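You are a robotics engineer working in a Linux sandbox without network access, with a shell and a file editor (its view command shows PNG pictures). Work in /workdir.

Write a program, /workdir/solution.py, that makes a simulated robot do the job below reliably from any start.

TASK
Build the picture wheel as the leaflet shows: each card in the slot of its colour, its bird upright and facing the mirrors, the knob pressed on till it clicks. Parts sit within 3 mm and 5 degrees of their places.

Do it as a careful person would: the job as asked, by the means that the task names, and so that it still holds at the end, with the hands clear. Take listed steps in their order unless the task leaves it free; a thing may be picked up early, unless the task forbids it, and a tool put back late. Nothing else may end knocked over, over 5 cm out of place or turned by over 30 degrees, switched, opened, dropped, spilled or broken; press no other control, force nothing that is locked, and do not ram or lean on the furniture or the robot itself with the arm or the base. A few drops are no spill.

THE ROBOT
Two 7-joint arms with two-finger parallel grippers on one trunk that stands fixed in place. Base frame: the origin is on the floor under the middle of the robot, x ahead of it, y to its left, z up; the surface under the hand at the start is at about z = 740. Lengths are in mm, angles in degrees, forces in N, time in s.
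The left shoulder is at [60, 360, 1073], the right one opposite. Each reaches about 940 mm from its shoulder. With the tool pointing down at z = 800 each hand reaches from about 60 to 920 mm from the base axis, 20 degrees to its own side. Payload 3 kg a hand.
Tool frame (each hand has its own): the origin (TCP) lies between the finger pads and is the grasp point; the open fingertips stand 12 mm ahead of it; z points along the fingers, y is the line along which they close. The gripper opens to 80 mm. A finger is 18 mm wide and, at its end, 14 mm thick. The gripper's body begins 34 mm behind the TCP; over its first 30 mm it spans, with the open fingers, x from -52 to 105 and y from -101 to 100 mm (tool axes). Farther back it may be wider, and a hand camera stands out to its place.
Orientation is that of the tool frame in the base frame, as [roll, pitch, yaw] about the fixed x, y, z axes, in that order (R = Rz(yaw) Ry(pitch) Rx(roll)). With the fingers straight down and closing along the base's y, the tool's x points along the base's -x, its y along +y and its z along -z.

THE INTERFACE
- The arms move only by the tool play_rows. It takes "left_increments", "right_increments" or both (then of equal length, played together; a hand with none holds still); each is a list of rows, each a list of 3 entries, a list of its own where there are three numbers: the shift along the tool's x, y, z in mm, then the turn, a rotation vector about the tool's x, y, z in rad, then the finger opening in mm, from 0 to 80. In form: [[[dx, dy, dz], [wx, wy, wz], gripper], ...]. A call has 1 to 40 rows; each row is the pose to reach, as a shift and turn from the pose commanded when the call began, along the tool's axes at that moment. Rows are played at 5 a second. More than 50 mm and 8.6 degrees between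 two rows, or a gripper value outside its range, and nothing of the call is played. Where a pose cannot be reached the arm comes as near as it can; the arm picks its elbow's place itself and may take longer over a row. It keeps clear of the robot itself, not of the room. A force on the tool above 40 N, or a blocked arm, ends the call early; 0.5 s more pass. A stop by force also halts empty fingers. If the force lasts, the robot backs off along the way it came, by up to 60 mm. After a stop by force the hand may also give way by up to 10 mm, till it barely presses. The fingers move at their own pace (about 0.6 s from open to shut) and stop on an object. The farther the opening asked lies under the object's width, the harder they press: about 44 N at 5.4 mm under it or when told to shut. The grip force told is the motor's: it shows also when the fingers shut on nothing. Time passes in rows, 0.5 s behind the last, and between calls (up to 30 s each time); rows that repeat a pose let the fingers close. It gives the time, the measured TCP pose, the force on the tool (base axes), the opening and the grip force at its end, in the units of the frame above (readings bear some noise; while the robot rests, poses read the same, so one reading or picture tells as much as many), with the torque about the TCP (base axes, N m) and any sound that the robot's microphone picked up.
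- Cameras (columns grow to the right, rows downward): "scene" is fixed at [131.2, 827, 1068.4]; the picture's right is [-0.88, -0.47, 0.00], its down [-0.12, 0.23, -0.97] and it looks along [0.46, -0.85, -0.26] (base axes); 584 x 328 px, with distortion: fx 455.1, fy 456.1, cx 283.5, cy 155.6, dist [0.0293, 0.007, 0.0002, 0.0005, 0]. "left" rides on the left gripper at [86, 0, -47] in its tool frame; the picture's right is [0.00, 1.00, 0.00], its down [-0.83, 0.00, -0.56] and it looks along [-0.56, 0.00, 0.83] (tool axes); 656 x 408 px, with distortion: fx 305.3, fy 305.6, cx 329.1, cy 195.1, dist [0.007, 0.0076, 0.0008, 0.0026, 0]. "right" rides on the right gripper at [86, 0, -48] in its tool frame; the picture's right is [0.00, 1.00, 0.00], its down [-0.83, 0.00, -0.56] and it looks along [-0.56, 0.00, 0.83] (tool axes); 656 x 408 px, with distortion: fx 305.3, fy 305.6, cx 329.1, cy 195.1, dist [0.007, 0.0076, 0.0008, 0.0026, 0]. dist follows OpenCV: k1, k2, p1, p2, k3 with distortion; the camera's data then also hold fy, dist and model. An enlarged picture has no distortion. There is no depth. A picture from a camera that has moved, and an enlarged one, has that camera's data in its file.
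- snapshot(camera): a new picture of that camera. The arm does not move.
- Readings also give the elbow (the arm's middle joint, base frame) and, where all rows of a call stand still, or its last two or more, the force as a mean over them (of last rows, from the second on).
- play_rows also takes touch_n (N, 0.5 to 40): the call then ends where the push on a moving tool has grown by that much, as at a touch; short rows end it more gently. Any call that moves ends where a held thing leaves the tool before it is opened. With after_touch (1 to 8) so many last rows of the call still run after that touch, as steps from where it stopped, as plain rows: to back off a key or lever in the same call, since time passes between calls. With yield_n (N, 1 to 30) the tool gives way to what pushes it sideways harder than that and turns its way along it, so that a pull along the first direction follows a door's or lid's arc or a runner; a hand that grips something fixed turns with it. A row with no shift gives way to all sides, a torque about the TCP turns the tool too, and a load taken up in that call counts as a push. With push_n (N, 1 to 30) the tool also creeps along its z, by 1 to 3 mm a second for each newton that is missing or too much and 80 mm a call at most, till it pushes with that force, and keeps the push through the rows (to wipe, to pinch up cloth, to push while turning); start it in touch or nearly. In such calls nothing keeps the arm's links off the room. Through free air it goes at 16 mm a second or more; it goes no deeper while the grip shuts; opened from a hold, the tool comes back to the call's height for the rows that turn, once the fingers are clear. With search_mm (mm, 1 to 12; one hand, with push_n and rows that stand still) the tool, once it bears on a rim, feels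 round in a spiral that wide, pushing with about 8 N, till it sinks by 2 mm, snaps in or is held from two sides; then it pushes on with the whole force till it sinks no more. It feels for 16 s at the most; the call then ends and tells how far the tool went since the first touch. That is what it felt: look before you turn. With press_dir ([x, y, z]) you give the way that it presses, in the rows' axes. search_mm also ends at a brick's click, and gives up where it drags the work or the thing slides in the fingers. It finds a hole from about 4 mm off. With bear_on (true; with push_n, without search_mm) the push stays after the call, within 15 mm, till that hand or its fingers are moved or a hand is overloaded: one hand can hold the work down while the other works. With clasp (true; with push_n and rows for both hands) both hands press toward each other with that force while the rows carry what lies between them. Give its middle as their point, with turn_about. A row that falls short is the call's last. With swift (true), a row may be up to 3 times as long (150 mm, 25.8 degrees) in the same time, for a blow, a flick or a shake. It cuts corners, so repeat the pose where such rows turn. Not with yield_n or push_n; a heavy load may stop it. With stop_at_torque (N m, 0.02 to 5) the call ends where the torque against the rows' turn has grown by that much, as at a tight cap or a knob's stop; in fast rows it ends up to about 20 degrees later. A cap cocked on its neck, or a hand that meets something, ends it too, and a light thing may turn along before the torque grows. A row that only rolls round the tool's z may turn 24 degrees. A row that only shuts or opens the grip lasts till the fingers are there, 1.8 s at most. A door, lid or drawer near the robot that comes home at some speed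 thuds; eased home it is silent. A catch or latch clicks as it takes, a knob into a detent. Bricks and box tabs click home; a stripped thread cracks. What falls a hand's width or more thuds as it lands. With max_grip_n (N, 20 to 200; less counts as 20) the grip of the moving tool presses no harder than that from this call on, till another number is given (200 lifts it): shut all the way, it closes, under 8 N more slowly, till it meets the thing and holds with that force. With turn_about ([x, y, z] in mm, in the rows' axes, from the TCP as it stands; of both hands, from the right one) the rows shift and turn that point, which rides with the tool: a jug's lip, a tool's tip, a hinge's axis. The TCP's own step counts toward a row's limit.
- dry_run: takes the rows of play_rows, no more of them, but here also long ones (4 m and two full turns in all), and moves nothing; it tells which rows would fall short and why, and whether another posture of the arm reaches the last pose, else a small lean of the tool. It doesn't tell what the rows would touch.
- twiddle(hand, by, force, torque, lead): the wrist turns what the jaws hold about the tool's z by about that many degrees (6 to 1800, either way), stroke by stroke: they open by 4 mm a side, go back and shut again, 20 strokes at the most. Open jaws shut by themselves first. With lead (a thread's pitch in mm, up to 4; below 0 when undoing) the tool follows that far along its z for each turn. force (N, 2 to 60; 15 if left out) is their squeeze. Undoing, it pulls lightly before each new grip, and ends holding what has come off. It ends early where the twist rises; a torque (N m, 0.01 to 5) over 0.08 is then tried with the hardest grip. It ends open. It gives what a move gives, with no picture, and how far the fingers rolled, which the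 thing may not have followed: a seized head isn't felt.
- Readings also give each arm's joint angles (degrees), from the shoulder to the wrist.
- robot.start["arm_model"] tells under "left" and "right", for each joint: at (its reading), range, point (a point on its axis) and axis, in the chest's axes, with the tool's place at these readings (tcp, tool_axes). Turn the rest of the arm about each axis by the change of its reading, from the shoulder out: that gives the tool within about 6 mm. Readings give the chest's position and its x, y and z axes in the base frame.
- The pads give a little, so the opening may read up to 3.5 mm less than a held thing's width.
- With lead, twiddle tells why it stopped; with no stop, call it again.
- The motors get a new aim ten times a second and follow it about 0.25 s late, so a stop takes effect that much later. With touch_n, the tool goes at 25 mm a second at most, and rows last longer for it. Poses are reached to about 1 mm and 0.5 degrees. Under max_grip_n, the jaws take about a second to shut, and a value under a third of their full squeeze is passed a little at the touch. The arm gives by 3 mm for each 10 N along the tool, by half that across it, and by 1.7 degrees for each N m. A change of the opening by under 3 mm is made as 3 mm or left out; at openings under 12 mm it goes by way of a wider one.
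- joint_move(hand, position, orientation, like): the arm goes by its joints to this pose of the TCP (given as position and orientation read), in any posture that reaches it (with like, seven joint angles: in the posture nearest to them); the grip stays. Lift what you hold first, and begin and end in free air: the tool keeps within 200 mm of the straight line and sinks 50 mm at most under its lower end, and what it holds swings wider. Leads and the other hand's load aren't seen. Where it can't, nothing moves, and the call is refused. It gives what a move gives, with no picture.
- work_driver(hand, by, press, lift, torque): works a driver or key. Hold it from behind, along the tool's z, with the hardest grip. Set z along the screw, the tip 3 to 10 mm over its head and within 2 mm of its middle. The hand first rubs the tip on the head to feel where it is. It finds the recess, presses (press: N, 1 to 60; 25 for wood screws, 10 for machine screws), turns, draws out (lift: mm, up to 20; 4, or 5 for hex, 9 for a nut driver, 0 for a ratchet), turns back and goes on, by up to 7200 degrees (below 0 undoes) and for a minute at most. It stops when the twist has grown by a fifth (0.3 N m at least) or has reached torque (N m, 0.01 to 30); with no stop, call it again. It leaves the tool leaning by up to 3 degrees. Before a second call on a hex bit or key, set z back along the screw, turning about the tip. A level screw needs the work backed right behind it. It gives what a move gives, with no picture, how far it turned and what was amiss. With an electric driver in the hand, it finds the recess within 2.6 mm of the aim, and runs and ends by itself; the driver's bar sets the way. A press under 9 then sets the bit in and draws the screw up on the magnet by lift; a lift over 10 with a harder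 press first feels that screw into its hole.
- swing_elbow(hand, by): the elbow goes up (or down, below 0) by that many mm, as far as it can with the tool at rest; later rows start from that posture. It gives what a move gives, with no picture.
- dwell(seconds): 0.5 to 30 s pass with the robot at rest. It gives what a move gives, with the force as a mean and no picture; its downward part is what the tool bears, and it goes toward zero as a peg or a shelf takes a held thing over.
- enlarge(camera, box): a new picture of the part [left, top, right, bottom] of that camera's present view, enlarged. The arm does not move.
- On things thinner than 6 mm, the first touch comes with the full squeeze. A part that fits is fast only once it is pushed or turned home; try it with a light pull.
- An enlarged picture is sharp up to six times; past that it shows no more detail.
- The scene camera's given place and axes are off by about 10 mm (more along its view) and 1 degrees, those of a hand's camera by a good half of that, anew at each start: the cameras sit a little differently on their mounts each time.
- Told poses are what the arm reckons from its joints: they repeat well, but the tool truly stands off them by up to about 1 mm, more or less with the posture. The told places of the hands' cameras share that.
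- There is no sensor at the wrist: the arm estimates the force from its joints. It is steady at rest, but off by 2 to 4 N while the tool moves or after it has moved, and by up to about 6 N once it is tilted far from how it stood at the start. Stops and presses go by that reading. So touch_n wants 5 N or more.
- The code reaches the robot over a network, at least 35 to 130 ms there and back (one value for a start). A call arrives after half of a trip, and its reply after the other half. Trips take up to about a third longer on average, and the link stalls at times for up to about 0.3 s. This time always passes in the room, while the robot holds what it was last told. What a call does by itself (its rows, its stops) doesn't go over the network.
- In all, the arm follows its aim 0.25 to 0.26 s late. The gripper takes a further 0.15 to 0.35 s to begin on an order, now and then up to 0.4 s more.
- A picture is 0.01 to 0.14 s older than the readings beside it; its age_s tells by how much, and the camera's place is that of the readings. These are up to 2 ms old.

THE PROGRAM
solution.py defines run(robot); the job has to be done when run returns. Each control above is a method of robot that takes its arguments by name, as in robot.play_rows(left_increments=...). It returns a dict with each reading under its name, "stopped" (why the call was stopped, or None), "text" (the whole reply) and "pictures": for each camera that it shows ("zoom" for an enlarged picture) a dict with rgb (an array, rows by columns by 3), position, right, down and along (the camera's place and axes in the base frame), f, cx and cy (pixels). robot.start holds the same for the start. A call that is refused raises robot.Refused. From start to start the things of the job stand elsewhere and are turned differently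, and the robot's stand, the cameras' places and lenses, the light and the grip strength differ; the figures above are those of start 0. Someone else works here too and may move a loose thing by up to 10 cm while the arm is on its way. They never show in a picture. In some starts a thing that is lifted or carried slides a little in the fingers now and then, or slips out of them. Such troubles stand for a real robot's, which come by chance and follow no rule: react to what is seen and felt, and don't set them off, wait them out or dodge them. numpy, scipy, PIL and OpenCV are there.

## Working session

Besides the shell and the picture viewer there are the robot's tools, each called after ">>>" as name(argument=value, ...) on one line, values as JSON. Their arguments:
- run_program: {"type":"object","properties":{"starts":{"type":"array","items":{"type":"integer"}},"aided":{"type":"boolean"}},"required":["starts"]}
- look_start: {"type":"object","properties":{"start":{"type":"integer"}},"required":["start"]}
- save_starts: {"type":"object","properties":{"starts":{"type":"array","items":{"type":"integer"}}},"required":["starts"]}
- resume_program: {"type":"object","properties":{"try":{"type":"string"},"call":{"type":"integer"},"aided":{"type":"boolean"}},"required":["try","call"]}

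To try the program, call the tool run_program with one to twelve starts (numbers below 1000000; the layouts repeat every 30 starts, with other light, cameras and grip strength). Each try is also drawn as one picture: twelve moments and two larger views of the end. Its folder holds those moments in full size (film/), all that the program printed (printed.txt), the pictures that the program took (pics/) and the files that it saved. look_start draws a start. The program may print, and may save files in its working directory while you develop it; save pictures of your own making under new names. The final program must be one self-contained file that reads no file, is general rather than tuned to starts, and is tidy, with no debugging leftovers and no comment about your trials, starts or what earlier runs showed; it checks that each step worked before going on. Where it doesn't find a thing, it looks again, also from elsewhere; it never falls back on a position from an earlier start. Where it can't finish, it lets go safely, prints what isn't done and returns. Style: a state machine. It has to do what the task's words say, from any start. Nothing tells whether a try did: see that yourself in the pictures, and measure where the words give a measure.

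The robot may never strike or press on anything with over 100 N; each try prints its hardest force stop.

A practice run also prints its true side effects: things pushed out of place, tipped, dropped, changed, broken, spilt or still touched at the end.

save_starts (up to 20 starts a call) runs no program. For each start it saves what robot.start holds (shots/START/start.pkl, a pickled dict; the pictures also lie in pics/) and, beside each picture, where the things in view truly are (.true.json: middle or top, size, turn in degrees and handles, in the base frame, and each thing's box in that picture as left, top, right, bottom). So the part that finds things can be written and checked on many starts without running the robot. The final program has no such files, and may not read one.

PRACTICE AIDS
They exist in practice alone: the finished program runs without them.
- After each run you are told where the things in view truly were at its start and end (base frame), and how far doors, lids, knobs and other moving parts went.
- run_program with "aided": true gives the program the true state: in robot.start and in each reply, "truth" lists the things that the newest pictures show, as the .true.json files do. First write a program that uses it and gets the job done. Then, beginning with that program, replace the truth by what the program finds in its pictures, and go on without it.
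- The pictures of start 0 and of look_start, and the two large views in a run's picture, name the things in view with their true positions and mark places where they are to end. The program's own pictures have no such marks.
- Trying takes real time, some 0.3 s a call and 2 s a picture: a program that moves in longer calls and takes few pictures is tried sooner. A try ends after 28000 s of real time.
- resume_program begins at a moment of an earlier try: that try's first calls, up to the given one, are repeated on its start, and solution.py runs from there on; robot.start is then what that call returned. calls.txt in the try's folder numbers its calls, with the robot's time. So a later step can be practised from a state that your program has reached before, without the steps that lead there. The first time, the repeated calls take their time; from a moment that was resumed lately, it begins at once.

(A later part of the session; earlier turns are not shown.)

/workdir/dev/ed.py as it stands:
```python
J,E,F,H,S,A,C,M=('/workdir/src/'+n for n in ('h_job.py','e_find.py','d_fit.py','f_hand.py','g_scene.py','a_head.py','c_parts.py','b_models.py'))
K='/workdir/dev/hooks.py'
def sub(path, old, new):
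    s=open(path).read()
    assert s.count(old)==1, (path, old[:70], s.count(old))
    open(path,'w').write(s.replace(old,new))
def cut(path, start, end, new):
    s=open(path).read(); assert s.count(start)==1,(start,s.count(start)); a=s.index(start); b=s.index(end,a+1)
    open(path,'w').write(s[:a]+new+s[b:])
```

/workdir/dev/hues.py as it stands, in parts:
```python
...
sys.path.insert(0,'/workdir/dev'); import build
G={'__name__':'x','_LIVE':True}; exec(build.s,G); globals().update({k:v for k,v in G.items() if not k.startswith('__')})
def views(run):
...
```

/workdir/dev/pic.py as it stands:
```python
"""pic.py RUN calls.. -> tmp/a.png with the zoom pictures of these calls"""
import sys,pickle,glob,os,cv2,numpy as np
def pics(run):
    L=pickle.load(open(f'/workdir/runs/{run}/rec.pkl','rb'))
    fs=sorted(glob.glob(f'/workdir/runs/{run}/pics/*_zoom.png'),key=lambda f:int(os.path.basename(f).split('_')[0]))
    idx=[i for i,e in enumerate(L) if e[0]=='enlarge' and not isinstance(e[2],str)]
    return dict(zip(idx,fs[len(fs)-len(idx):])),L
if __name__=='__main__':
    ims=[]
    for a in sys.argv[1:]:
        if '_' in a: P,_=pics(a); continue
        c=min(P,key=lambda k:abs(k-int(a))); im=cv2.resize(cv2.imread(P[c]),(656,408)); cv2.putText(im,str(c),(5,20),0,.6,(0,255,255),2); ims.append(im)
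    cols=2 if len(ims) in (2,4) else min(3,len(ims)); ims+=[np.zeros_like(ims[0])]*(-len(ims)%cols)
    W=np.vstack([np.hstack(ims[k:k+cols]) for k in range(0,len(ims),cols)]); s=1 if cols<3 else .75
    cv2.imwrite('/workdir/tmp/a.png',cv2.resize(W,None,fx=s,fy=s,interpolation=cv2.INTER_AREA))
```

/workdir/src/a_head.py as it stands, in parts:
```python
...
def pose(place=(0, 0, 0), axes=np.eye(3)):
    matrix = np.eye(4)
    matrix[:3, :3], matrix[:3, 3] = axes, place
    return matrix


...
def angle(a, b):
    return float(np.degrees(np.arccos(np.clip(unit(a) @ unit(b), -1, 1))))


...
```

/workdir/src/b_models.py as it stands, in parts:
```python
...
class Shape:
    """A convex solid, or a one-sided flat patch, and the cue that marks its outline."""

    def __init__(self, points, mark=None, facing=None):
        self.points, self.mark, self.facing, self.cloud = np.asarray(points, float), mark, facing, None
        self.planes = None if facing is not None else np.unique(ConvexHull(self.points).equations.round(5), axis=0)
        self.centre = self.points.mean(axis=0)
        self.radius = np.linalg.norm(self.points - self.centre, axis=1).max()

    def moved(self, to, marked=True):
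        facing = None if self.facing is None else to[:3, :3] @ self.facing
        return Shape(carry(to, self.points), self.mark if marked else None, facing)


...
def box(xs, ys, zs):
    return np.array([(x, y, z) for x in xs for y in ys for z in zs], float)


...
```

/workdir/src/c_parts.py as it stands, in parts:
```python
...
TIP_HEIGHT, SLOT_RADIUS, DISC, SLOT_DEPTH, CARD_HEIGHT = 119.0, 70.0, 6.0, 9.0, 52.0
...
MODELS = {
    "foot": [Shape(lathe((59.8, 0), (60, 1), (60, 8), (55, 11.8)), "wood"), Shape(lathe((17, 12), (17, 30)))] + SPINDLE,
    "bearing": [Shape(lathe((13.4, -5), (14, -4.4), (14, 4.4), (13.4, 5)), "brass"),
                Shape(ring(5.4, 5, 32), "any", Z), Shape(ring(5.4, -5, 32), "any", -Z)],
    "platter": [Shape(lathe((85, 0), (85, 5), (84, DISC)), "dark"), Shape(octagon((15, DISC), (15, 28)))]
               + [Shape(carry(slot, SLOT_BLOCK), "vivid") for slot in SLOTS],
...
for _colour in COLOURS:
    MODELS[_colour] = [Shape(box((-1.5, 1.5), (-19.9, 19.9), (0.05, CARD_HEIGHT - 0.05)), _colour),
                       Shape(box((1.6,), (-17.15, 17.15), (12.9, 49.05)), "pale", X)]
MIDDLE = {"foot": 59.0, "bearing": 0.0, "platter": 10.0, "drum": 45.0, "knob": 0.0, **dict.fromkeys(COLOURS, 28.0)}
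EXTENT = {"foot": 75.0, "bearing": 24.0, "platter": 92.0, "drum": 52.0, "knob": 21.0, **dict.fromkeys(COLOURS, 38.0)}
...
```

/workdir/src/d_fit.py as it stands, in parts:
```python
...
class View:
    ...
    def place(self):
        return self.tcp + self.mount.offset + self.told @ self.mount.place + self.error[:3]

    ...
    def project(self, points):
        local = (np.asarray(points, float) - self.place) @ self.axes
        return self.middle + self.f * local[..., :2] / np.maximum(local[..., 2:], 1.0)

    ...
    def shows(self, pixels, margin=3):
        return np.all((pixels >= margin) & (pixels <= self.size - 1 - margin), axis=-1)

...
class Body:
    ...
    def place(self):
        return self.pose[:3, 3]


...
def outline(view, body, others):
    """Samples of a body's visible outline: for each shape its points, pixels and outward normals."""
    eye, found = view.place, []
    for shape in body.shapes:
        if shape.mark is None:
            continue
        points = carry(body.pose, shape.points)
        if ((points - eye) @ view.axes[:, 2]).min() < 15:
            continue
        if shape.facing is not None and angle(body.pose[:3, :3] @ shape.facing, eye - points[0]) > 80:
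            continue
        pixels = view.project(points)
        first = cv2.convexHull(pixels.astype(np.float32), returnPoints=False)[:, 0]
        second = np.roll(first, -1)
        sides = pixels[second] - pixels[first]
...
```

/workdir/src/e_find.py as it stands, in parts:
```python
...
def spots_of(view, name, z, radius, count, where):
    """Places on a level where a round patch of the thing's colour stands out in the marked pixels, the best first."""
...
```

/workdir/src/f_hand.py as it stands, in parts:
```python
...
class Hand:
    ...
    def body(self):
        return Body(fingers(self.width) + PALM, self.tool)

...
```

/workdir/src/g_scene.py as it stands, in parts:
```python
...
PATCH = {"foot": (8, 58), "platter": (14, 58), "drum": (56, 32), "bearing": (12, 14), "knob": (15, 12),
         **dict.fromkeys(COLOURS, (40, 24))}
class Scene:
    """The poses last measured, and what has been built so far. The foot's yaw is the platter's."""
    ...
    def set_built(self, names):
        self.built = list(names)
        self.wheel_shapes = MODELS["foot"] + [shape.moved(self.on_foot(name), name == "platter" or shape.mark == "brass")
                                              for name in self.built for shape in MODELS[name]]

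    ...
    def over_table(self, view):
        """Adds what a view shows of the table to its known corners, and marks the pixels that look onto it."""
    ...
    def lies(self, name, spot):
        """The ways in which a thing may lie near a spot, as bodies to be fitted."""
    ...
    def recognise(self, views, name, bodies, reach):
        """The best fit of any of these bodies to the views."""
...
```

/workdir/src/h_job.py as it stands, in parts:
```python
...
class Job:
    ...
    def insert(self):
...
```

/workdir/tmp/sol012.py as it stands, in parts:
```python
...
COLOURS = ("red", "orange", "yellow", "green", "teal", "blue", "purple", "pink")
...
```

View /workdir/tmp/a.png

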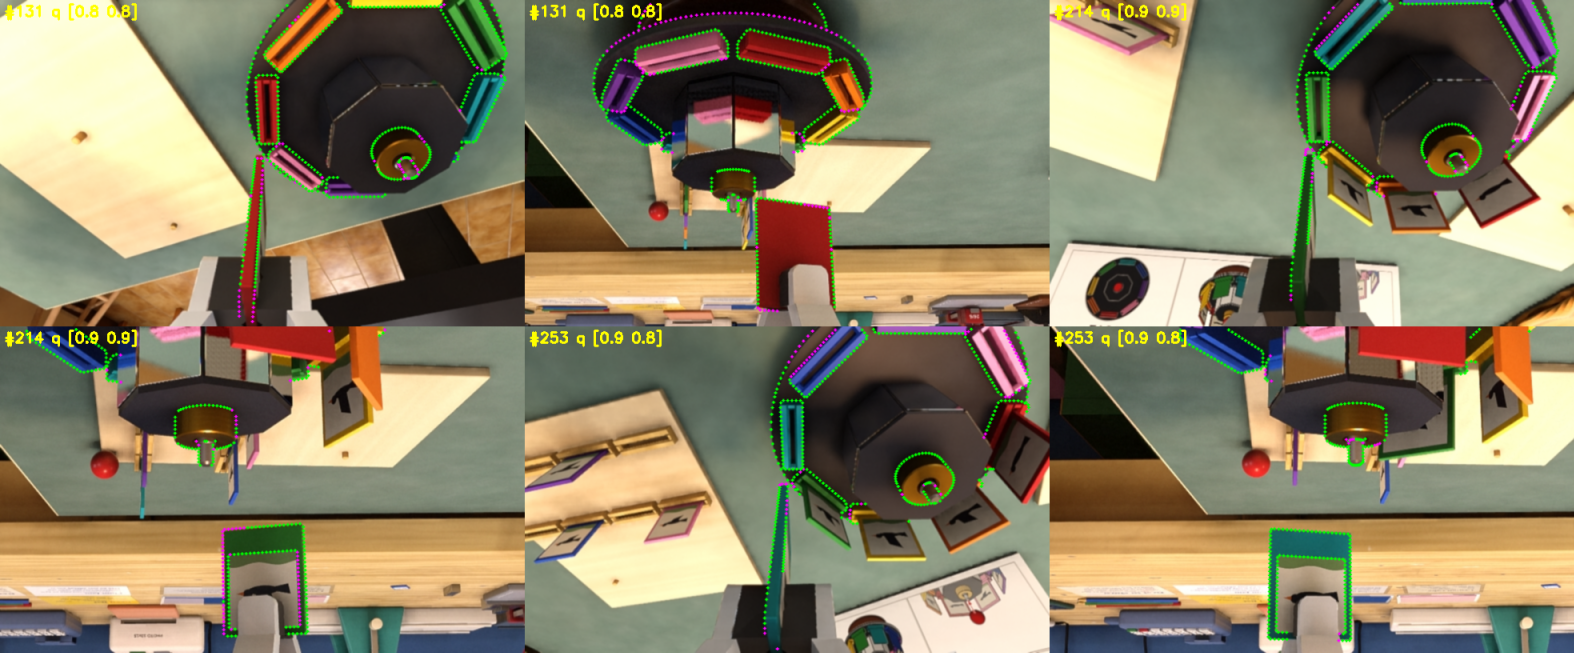

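```bash
cd /workdir && cat > tmp/e4.py <<'E'
import sys; sys.path.insert(0,'/workdir/dev')
from ed import *
sub(M,'''    """A convex solid, or a one-sided flat patch, and the cue that marks its outline."""

    def __init__(self, points, mark=None, facing=None):
        self.points, self.mark, self.facing, self.cloud = np.asarray(points, float), mark, facing, None
''','''    """A convex solid, or a one-sided flat patch, and the cue that marks its outline.

    With glancing, the outline counts only if the view does, or does not, glance along the +x side.
    """

    def __init__(self, points, mark=None, facing=None, glancing=None):
        self.points, self.mark, self.facing, self.glancing = np.asarray(points, float), mark, facing, glancing
        self.cloud = None
''')
cut(C,'    MODELS[_colour] = [','MIDDLE = {','''    MODELS[_colour] = [Shape(box((-1.5, 1.5), (-19.9, 19.9), (0.05, CARD_HEIGHT - 0.05)), _colour, None, False),
                       Shape(box((1.6,), (-17.15, 17.15), (12.9, 49.05)), "pale", X, False),
                       Shape(box((-1.5, 1.6), (-19.9, 19.9), (CARD_HEIGHT,)), _colour, Z, True),
                       *(Shape(box((-1.5, 1.6), (y,), (0, CARD_HEIGHT)), _colour, np.sign(y) * Y, True) for y in (-20, 20))]
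''')
sub(F,'''    for shape in body.shapes:
        if shape.mark is None:
            continue
''','''    glancing = 79 < angle(body.pose[:3, 0], eye - body.place) < 90
    for shape in body.shapes:
        if shape.mark is None or shape.glancing == (not glancing):
            continue
''')
E
python tmp/e4.py; cat dev/errs.py; python dev/replay.py runs/025_start20 131 214 253 306 | cut -c1-150; python dev/pic.py 025_start10 287 289 291 293 295 297
```

```text
import sys,io,contextlib,re,numpy as np
sys.path.insert(0,'/workdir/dev')
import replay
from multiprocessing import Pool
def one(run):
    b=io.StringIO()
    with contextlib.redirect_stdout(b): replay.replay('/workdir/runs/'+run)
    return b.getvalue()
if __name__=='__main__':
    outs=Pool(2).map(one,sys.argv[1:]); T={}
    for run,o in zip(sys.argv[1:],outs):
        cur=''
        for l in o.split('\n'):
            if l.startswith('['): cur=l.split()[1].strip(']')
            if 'diverged' in l: print(run,l)
            m=re.search(r'(ERR|REL) \[([^\]]*)\]',l)
            if m:
                w=l.split(); kind=w[0]; name=w[1] if kind=='measure' else w[2] if kind=='at' else cur
                if name in 'red orange yellow green teal blue purple pink'.split(): name='card'
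                T.setdefault((kind,name),[]).append([float(x) for x in m.group(2).split()])
    np.set_printoptions(precision=2,suppress=True)
    for k,v in sorted(T.items()):
        v=np.array(v); print(k,len(v),'mean',v.mean(0),'rms',np.sqrt((v**2).mean(0)),'max',np.abs(v).max(0))
[aim red] #128 t=0
  load moved 2.0 hold [ 0.3  0.1 45. ] lean 0.2 REL [-0.3  1.   0.5] q [0.88, 0.84]
[aim green] #211 t=0
  load moved 1.1 hold [ 0.6  0.2 47.2] lean 0.2 REL [-0.6 -0.1 -0.6] q [0.91, 0.87]
[aim teal] #250 t=0
  load moved 1.8 hold [-0.9  0.1 45.5] lean 0.1 REL [ 0.1  0.3 -0.7] q [0.92, 0.84]
[insert blue] #303 t=0
  lower left -0.5 F [-0.6, -2.1, 0.8]
  #309 right [620.2, 152.6, 840.6] F [2.0, -1.0, 2.1] w 2.6 stopped in row 6 (right hand): the force on the tool changed by as much as was asked; the 
  #310 right [619.9, 153.1, 840.4] F [0.8, -1.5, 2.1] w 2.6 stopped in row 5 (right hand): the force on the tool changed by as much as was asked; the 
  lower left 9.0 F [0.8, -1.5, 2.1]
  TROUBLE the blue did not go in #311 q [0.92, 0.84]
```

View /workdir/tmp/a.png

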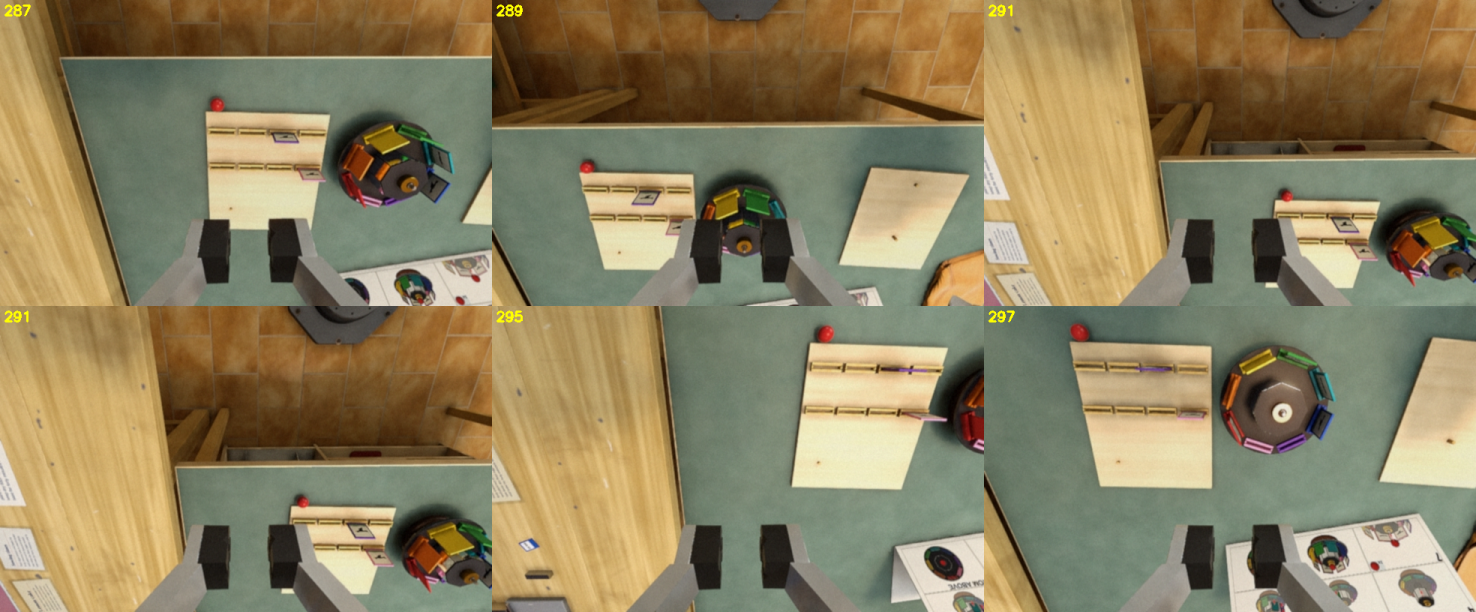

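```bash
cd /workdir && cat > dev/recall.py <<'E'
import sys; sys.path.insert(0,'/workdir/dev')
from hues import *
from multiprocessing import Pool
def one(run):
    out=[]; n=0
    for i,h,snap,mk,r,last in views(run):
        if h!='right' or r['pictures']['zoom']['f']>320 or n>=5: continue
        if abs(last['right_position'][2]-1100)>120: continue
        v=mk(); n+=1
        sc=Scene(); vars(sc).update(snap[2]['scene']); sc.set_built(sc.built); sc.corners=np.zeros((0,2)); sc.at={k:a for k,a in sc.at.items() if k not in COLOURS}
        where=sc.over_table(v)
        for t in r.get('truth') or []:
            c=t['name'].split()[0]
            if c not in COLOURS or t['centre'][2]>780 or not v.shows(v.project(np.array(t['centre'])),30): continue
            sp=spots_of(v,c,sc.table+PATCH[c][0],PATCH[c][1],5,where)
            rank=[k for k,s in enumerate(sp) if np.linalg.norm(s[:2]-t['centre'][:2])<35]
            q=0; e=0
            if rank:
                b=sc.recognise([v],c,sc.lies(c,sp[rank[0]]),16); q=b.quality; e=np.linalg.norm(b.place[:2]-t['centre'][:2])
            out.append((run,i,c,rank[0] if rank else -1,len(sp),q,e,np.linalg.norm(sp[rank[0]][:2]-t['centre'][:2]) if rank else 0))
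    return out
if __name__=='__main__':
    O=sum(Pool(2).map(one,sorted(sum([glob.glob(f'runs/{n}_start*') for n in sys.argv[1:]],[]))),[])
    for c in COLOURS:
        R=[o for o in O if o[2]==c]; q=np.array([o[5] for o in R if o[3]>=0])
        print(c,len(R),'no spot',sum(o[3]<0 for o in R),'rank>0',sum(o[3]>0 for o in R),'spots %.1f'%np.mean([o[4] for o in R]),'q<.3',(q<.3).sum(),'q<.5',(q<.5).sum(),'err>8',sum(o[6]>8 for o in R),'spot err',np.percentile([o[7] for o in R if o[3]>=0],[50,90]).round(0))
    print([(o[0][5:],o[1],o[2]) for o in O if o[3]<0][:40])
E
time python dev/recall.py 024 025
```

```text
multiprocessing.pool.RemoteTraceback: 
"""
Traceback (most recent call last):
  File "/workdir/dev/recall.py", line 19, in one
    b=sc.recognise([v],c,sc.lies(c,sp[rank[0]]),16); q=b.quality; e=np.linalg.norm(b.place[:2]-t['centre'][:2])
  File "<string>", line 932, in recognise
  File "<string>", line 932, in <genexpr>
  File "<string>", line 1723, in fit
NameError: name '_SKEW' is not defined
"""

The above exception was the direct cause of the following exception:

Traceback (most recent call last):
  File "/workdir/dev/recall.py", line 23, in <module>
    O=sum(Pool(2).map(one,sorted(sum([glob.glob(f'runs/{n}_start*') for n in sys.argv[1:]],[]))),[])
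          ~~~~~~~~~~~^^^^^^^^^^^^^^^^^^^^^^^^^^^^^^^^^^^^^^^^^^^^^^^^^^^^^^^^^^^^^^^^^^^^^^^^^^^
NameError: name '_SKEW' is not defined

real	0m0.837s
user	0m1.313s
sys	0m0.182s
```

```bash
cd /workdir && sed -i "s/G={'__name__':'x','_LIVE':True}/G={'__name__':'x'}/" dev/hues.py && time python dev/recall.py 024 025
```

```text
red 28 no spot 1 rank>0 27 spots 4.1 q<.3 0 q<.5 0 err>8 0 spot err [ 2. 11.]
orange 35 no spot 17 rank>0 16 spots 5.0 q<.3 1 q<.5 2 err>8 1 spot err [ 3. 17.]
yellow 41 no spot 1 rank>0 35 spots 4.6 q<.3 3 q<.5 7 err>8 4 spot err [ 5. 25.]
green 37 no spot 1 rank>0 24 spots 3.9 q<.3 0 q<.5 0 err>8 0 spot err [ 4. 15.]
teal 34 no spot 8 rank>0 15 spots 3.5 q<.3 1 q<.5 6 err>8 5 spot err [ 5. 13.]
blue 42 no spot 18 rank>0 12 spots 2.2 q<.3 0 q<.5 6 err>8 1 spot err [ 3. 10.]
purple 44 no spot 19 rank>0 10 spots 2.0 q<.3 3 q<.5 5 err>8 4 spot err [ 3. 13.]
pink 50 no spot 5 rank>0 32 spots 4.3 q<.3 2 q<.5 13 err>8 0 spot err [ 4. 16.]
[('024_start1', 4, 'orange'), ('024_start1', 4, 'blue'), ('024_start1', 141, 'yellow'), ('024_start1', 141, 'teal'), ('024_start1', 141, 'blue'), ('024_start1', 141, 'pink'), ('024_start1', 157, 'orange'), ('024_start1', 157, 'blue'), ('024_start1', 157, 'purple'), ('024_start1', 165, 'teal'), ('024_start1', 165, 'blue'), ('024_start1', 165, 'purple'), ('024_start10', 4, 'red'), ('024_start10', 4, 'orange'), ('024_start10', 4, 'teal'), ('024_start10', 4, 'blue'), ('024_start10', 4, 'purple'), ('024_start10', 24, 'orange'), ('024_start10', 24, 'teal'), ('024_start10', 24, 'blue'), ('024_start10', 24, 'purple'), ('024_start10', 172, 'blue'), ('024_start10', 172, 'purple'), ('024_start14', 4, 'orange'), ('024_start19', 4, 'orange'), ('024_start19', 4, 'blue'), ('024_start19', 4, 'purple'), ('024_start19', 141, 'teal'),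 ('024_start19', 141, 'blue'), ('024_start19', 141, 'purple'), ('024_start19', 147, 'blue'), ('024_start19', 147, 'purple'), ('024_start19', 158, 'orange'), ('024_start19', 158, 'blue'), ('024_start19', 158, 'purple'), ('024_start19', 160, 'teal'), ('024_start19', 160, 'blue'), ('024_start19', 160, 'purple'), ('024_start26', 4, 'orange'), ('024_start27', 153, 'blue')]
real	0m9.200s
user	0m16.426s
sys	0m0.474s
```

```bash
cd /workdir && sed -e "s/if h!='right' or r\['pictures'\]\['zoom'\]\['f'\]>320 or n>=5: continue/if h!='right' or not(snap[1]=='locate' and snap[2]['job']['name']=='drum') or n>=1 or r['pictures']['zoom']['f']>650: continue/; s/if abs(last\['right_position'\]\[2\]-1100)>120: continue/print(run,i,r['pictures']['zoom']['f'],[c for c in COLOURS if c in snap[2]['scene']['at']])/" dev/recall.py > tmp/rc2.py && python tmp/rc2.py 024 025
```

```text
runs/024_start1 85 466.0 ['yellow', 'green', 'teal', 'purple', 'pink']
runs/024_start10 113 465.0 ['red', 'green', 'pink']
runs/024_start11 84 466.0 ['red', 'yellow', 'green', 'teal', 'blue', 'purple', 'pink']
runs/024_start6 91 465.0 ['red', 'yellow', 'green', 'teal', 'purple']
runs/024_start7 91 465.0 ['red', 'orange', 'yellow', 'green', 'teal', 'blue', 'pink']
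runs/025_start14 86 465.0 ['red', 'orange', 'yellow', 'green', 'teal', 'blue', 'pink']
runs/025_start16 98 465.0 ['red', 'yellow', 'green', 'teal', 'purple']
runs/025_start17 94 465.0 ['red', 'yellow', 'green', 'teal', 'blue', 'purple', 'pink']
runs/025_start20 91 465.0 ['red', 'yellow', 'green', 'teal']
runs/024_start12 106 465.0 ['red', 'yellow', 'green', 'teal', 'blue', 'purple', 'pink']
runs/024_start14 103 309.8 ['red', 'orange', 'yellow', 'green', 'teal', 'blue', 'purple', 'pink']
runs/024_start19 86 466.0 ['red', 'orange', 'yellow', 'teal', 'pink']
runs/024_start26 90 465.0 ['red', 'yellow', 'green', 'teal', 'blue', 'purple', 'pink']
runs/024_start27 90 465.1 ['red', 'yellow', 'blue', 'pink']
runs/025_start1 90 465.0 ['red', 'yellow', 'green', 'teal', 'pink']
runs/025_start10 95 465.0 ['red', 'green', 'pink']
runs/025_start13 102 465.0 ['red', 'yellow', 'green', 'teal', 'pink']
runs/025_start27 93 465.0 ['red', 'orange', 'yellow', 'blue', 'pink']
runs/025_start9 109 465.1 ['red', 'yellow', 'blue', 'pink']
red 19 no spot 0 rank>0 18 spots 4.8 q<.3 0 q<.5 0 err>8 0 spot err [ 2. 16.]
orange 19 no spot 0 rank>0 7 spots 5.0 q<.3 0 q<.5 0 err>8 0 spot err [2. 6.]
yellow 19 no spot 0 rank>0 11 spots 5.0 q<.3 0 q<.5 0 err>8 0 spot err [10. 22.]
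green 19 no spot 0 rank>0 13 spots 4.8 q<.3 0 q<.5 0 err>8 0 spot err [2. 6.]
teal 19 no spot 0 rank>0 11 spots 4.4 q<.3 0 q<.5 0 err>8 0 spot err [ 7. 11.]
blue 19 no spot 0 rank>0 4 spots 3.3 q<.3 0 q<.5 0 err>8 0 spot err [14. 18.]
purple 19 no spot 0 rank>0 0 spots 2.9 q<.3 0 q<.5 2 err>8 3 spot err [2. 9.]
pink 19 no spot 0 rank>0 1 spots 4.9 q<.3 0 q<.5 0 err>8 0 spot err [ 6. 16.]
[]
```

```bash
cd /workdir
python dev/pic.py 025_start9 126 128 130 132 136 140 144 148 152
```

```text
(no output)
```

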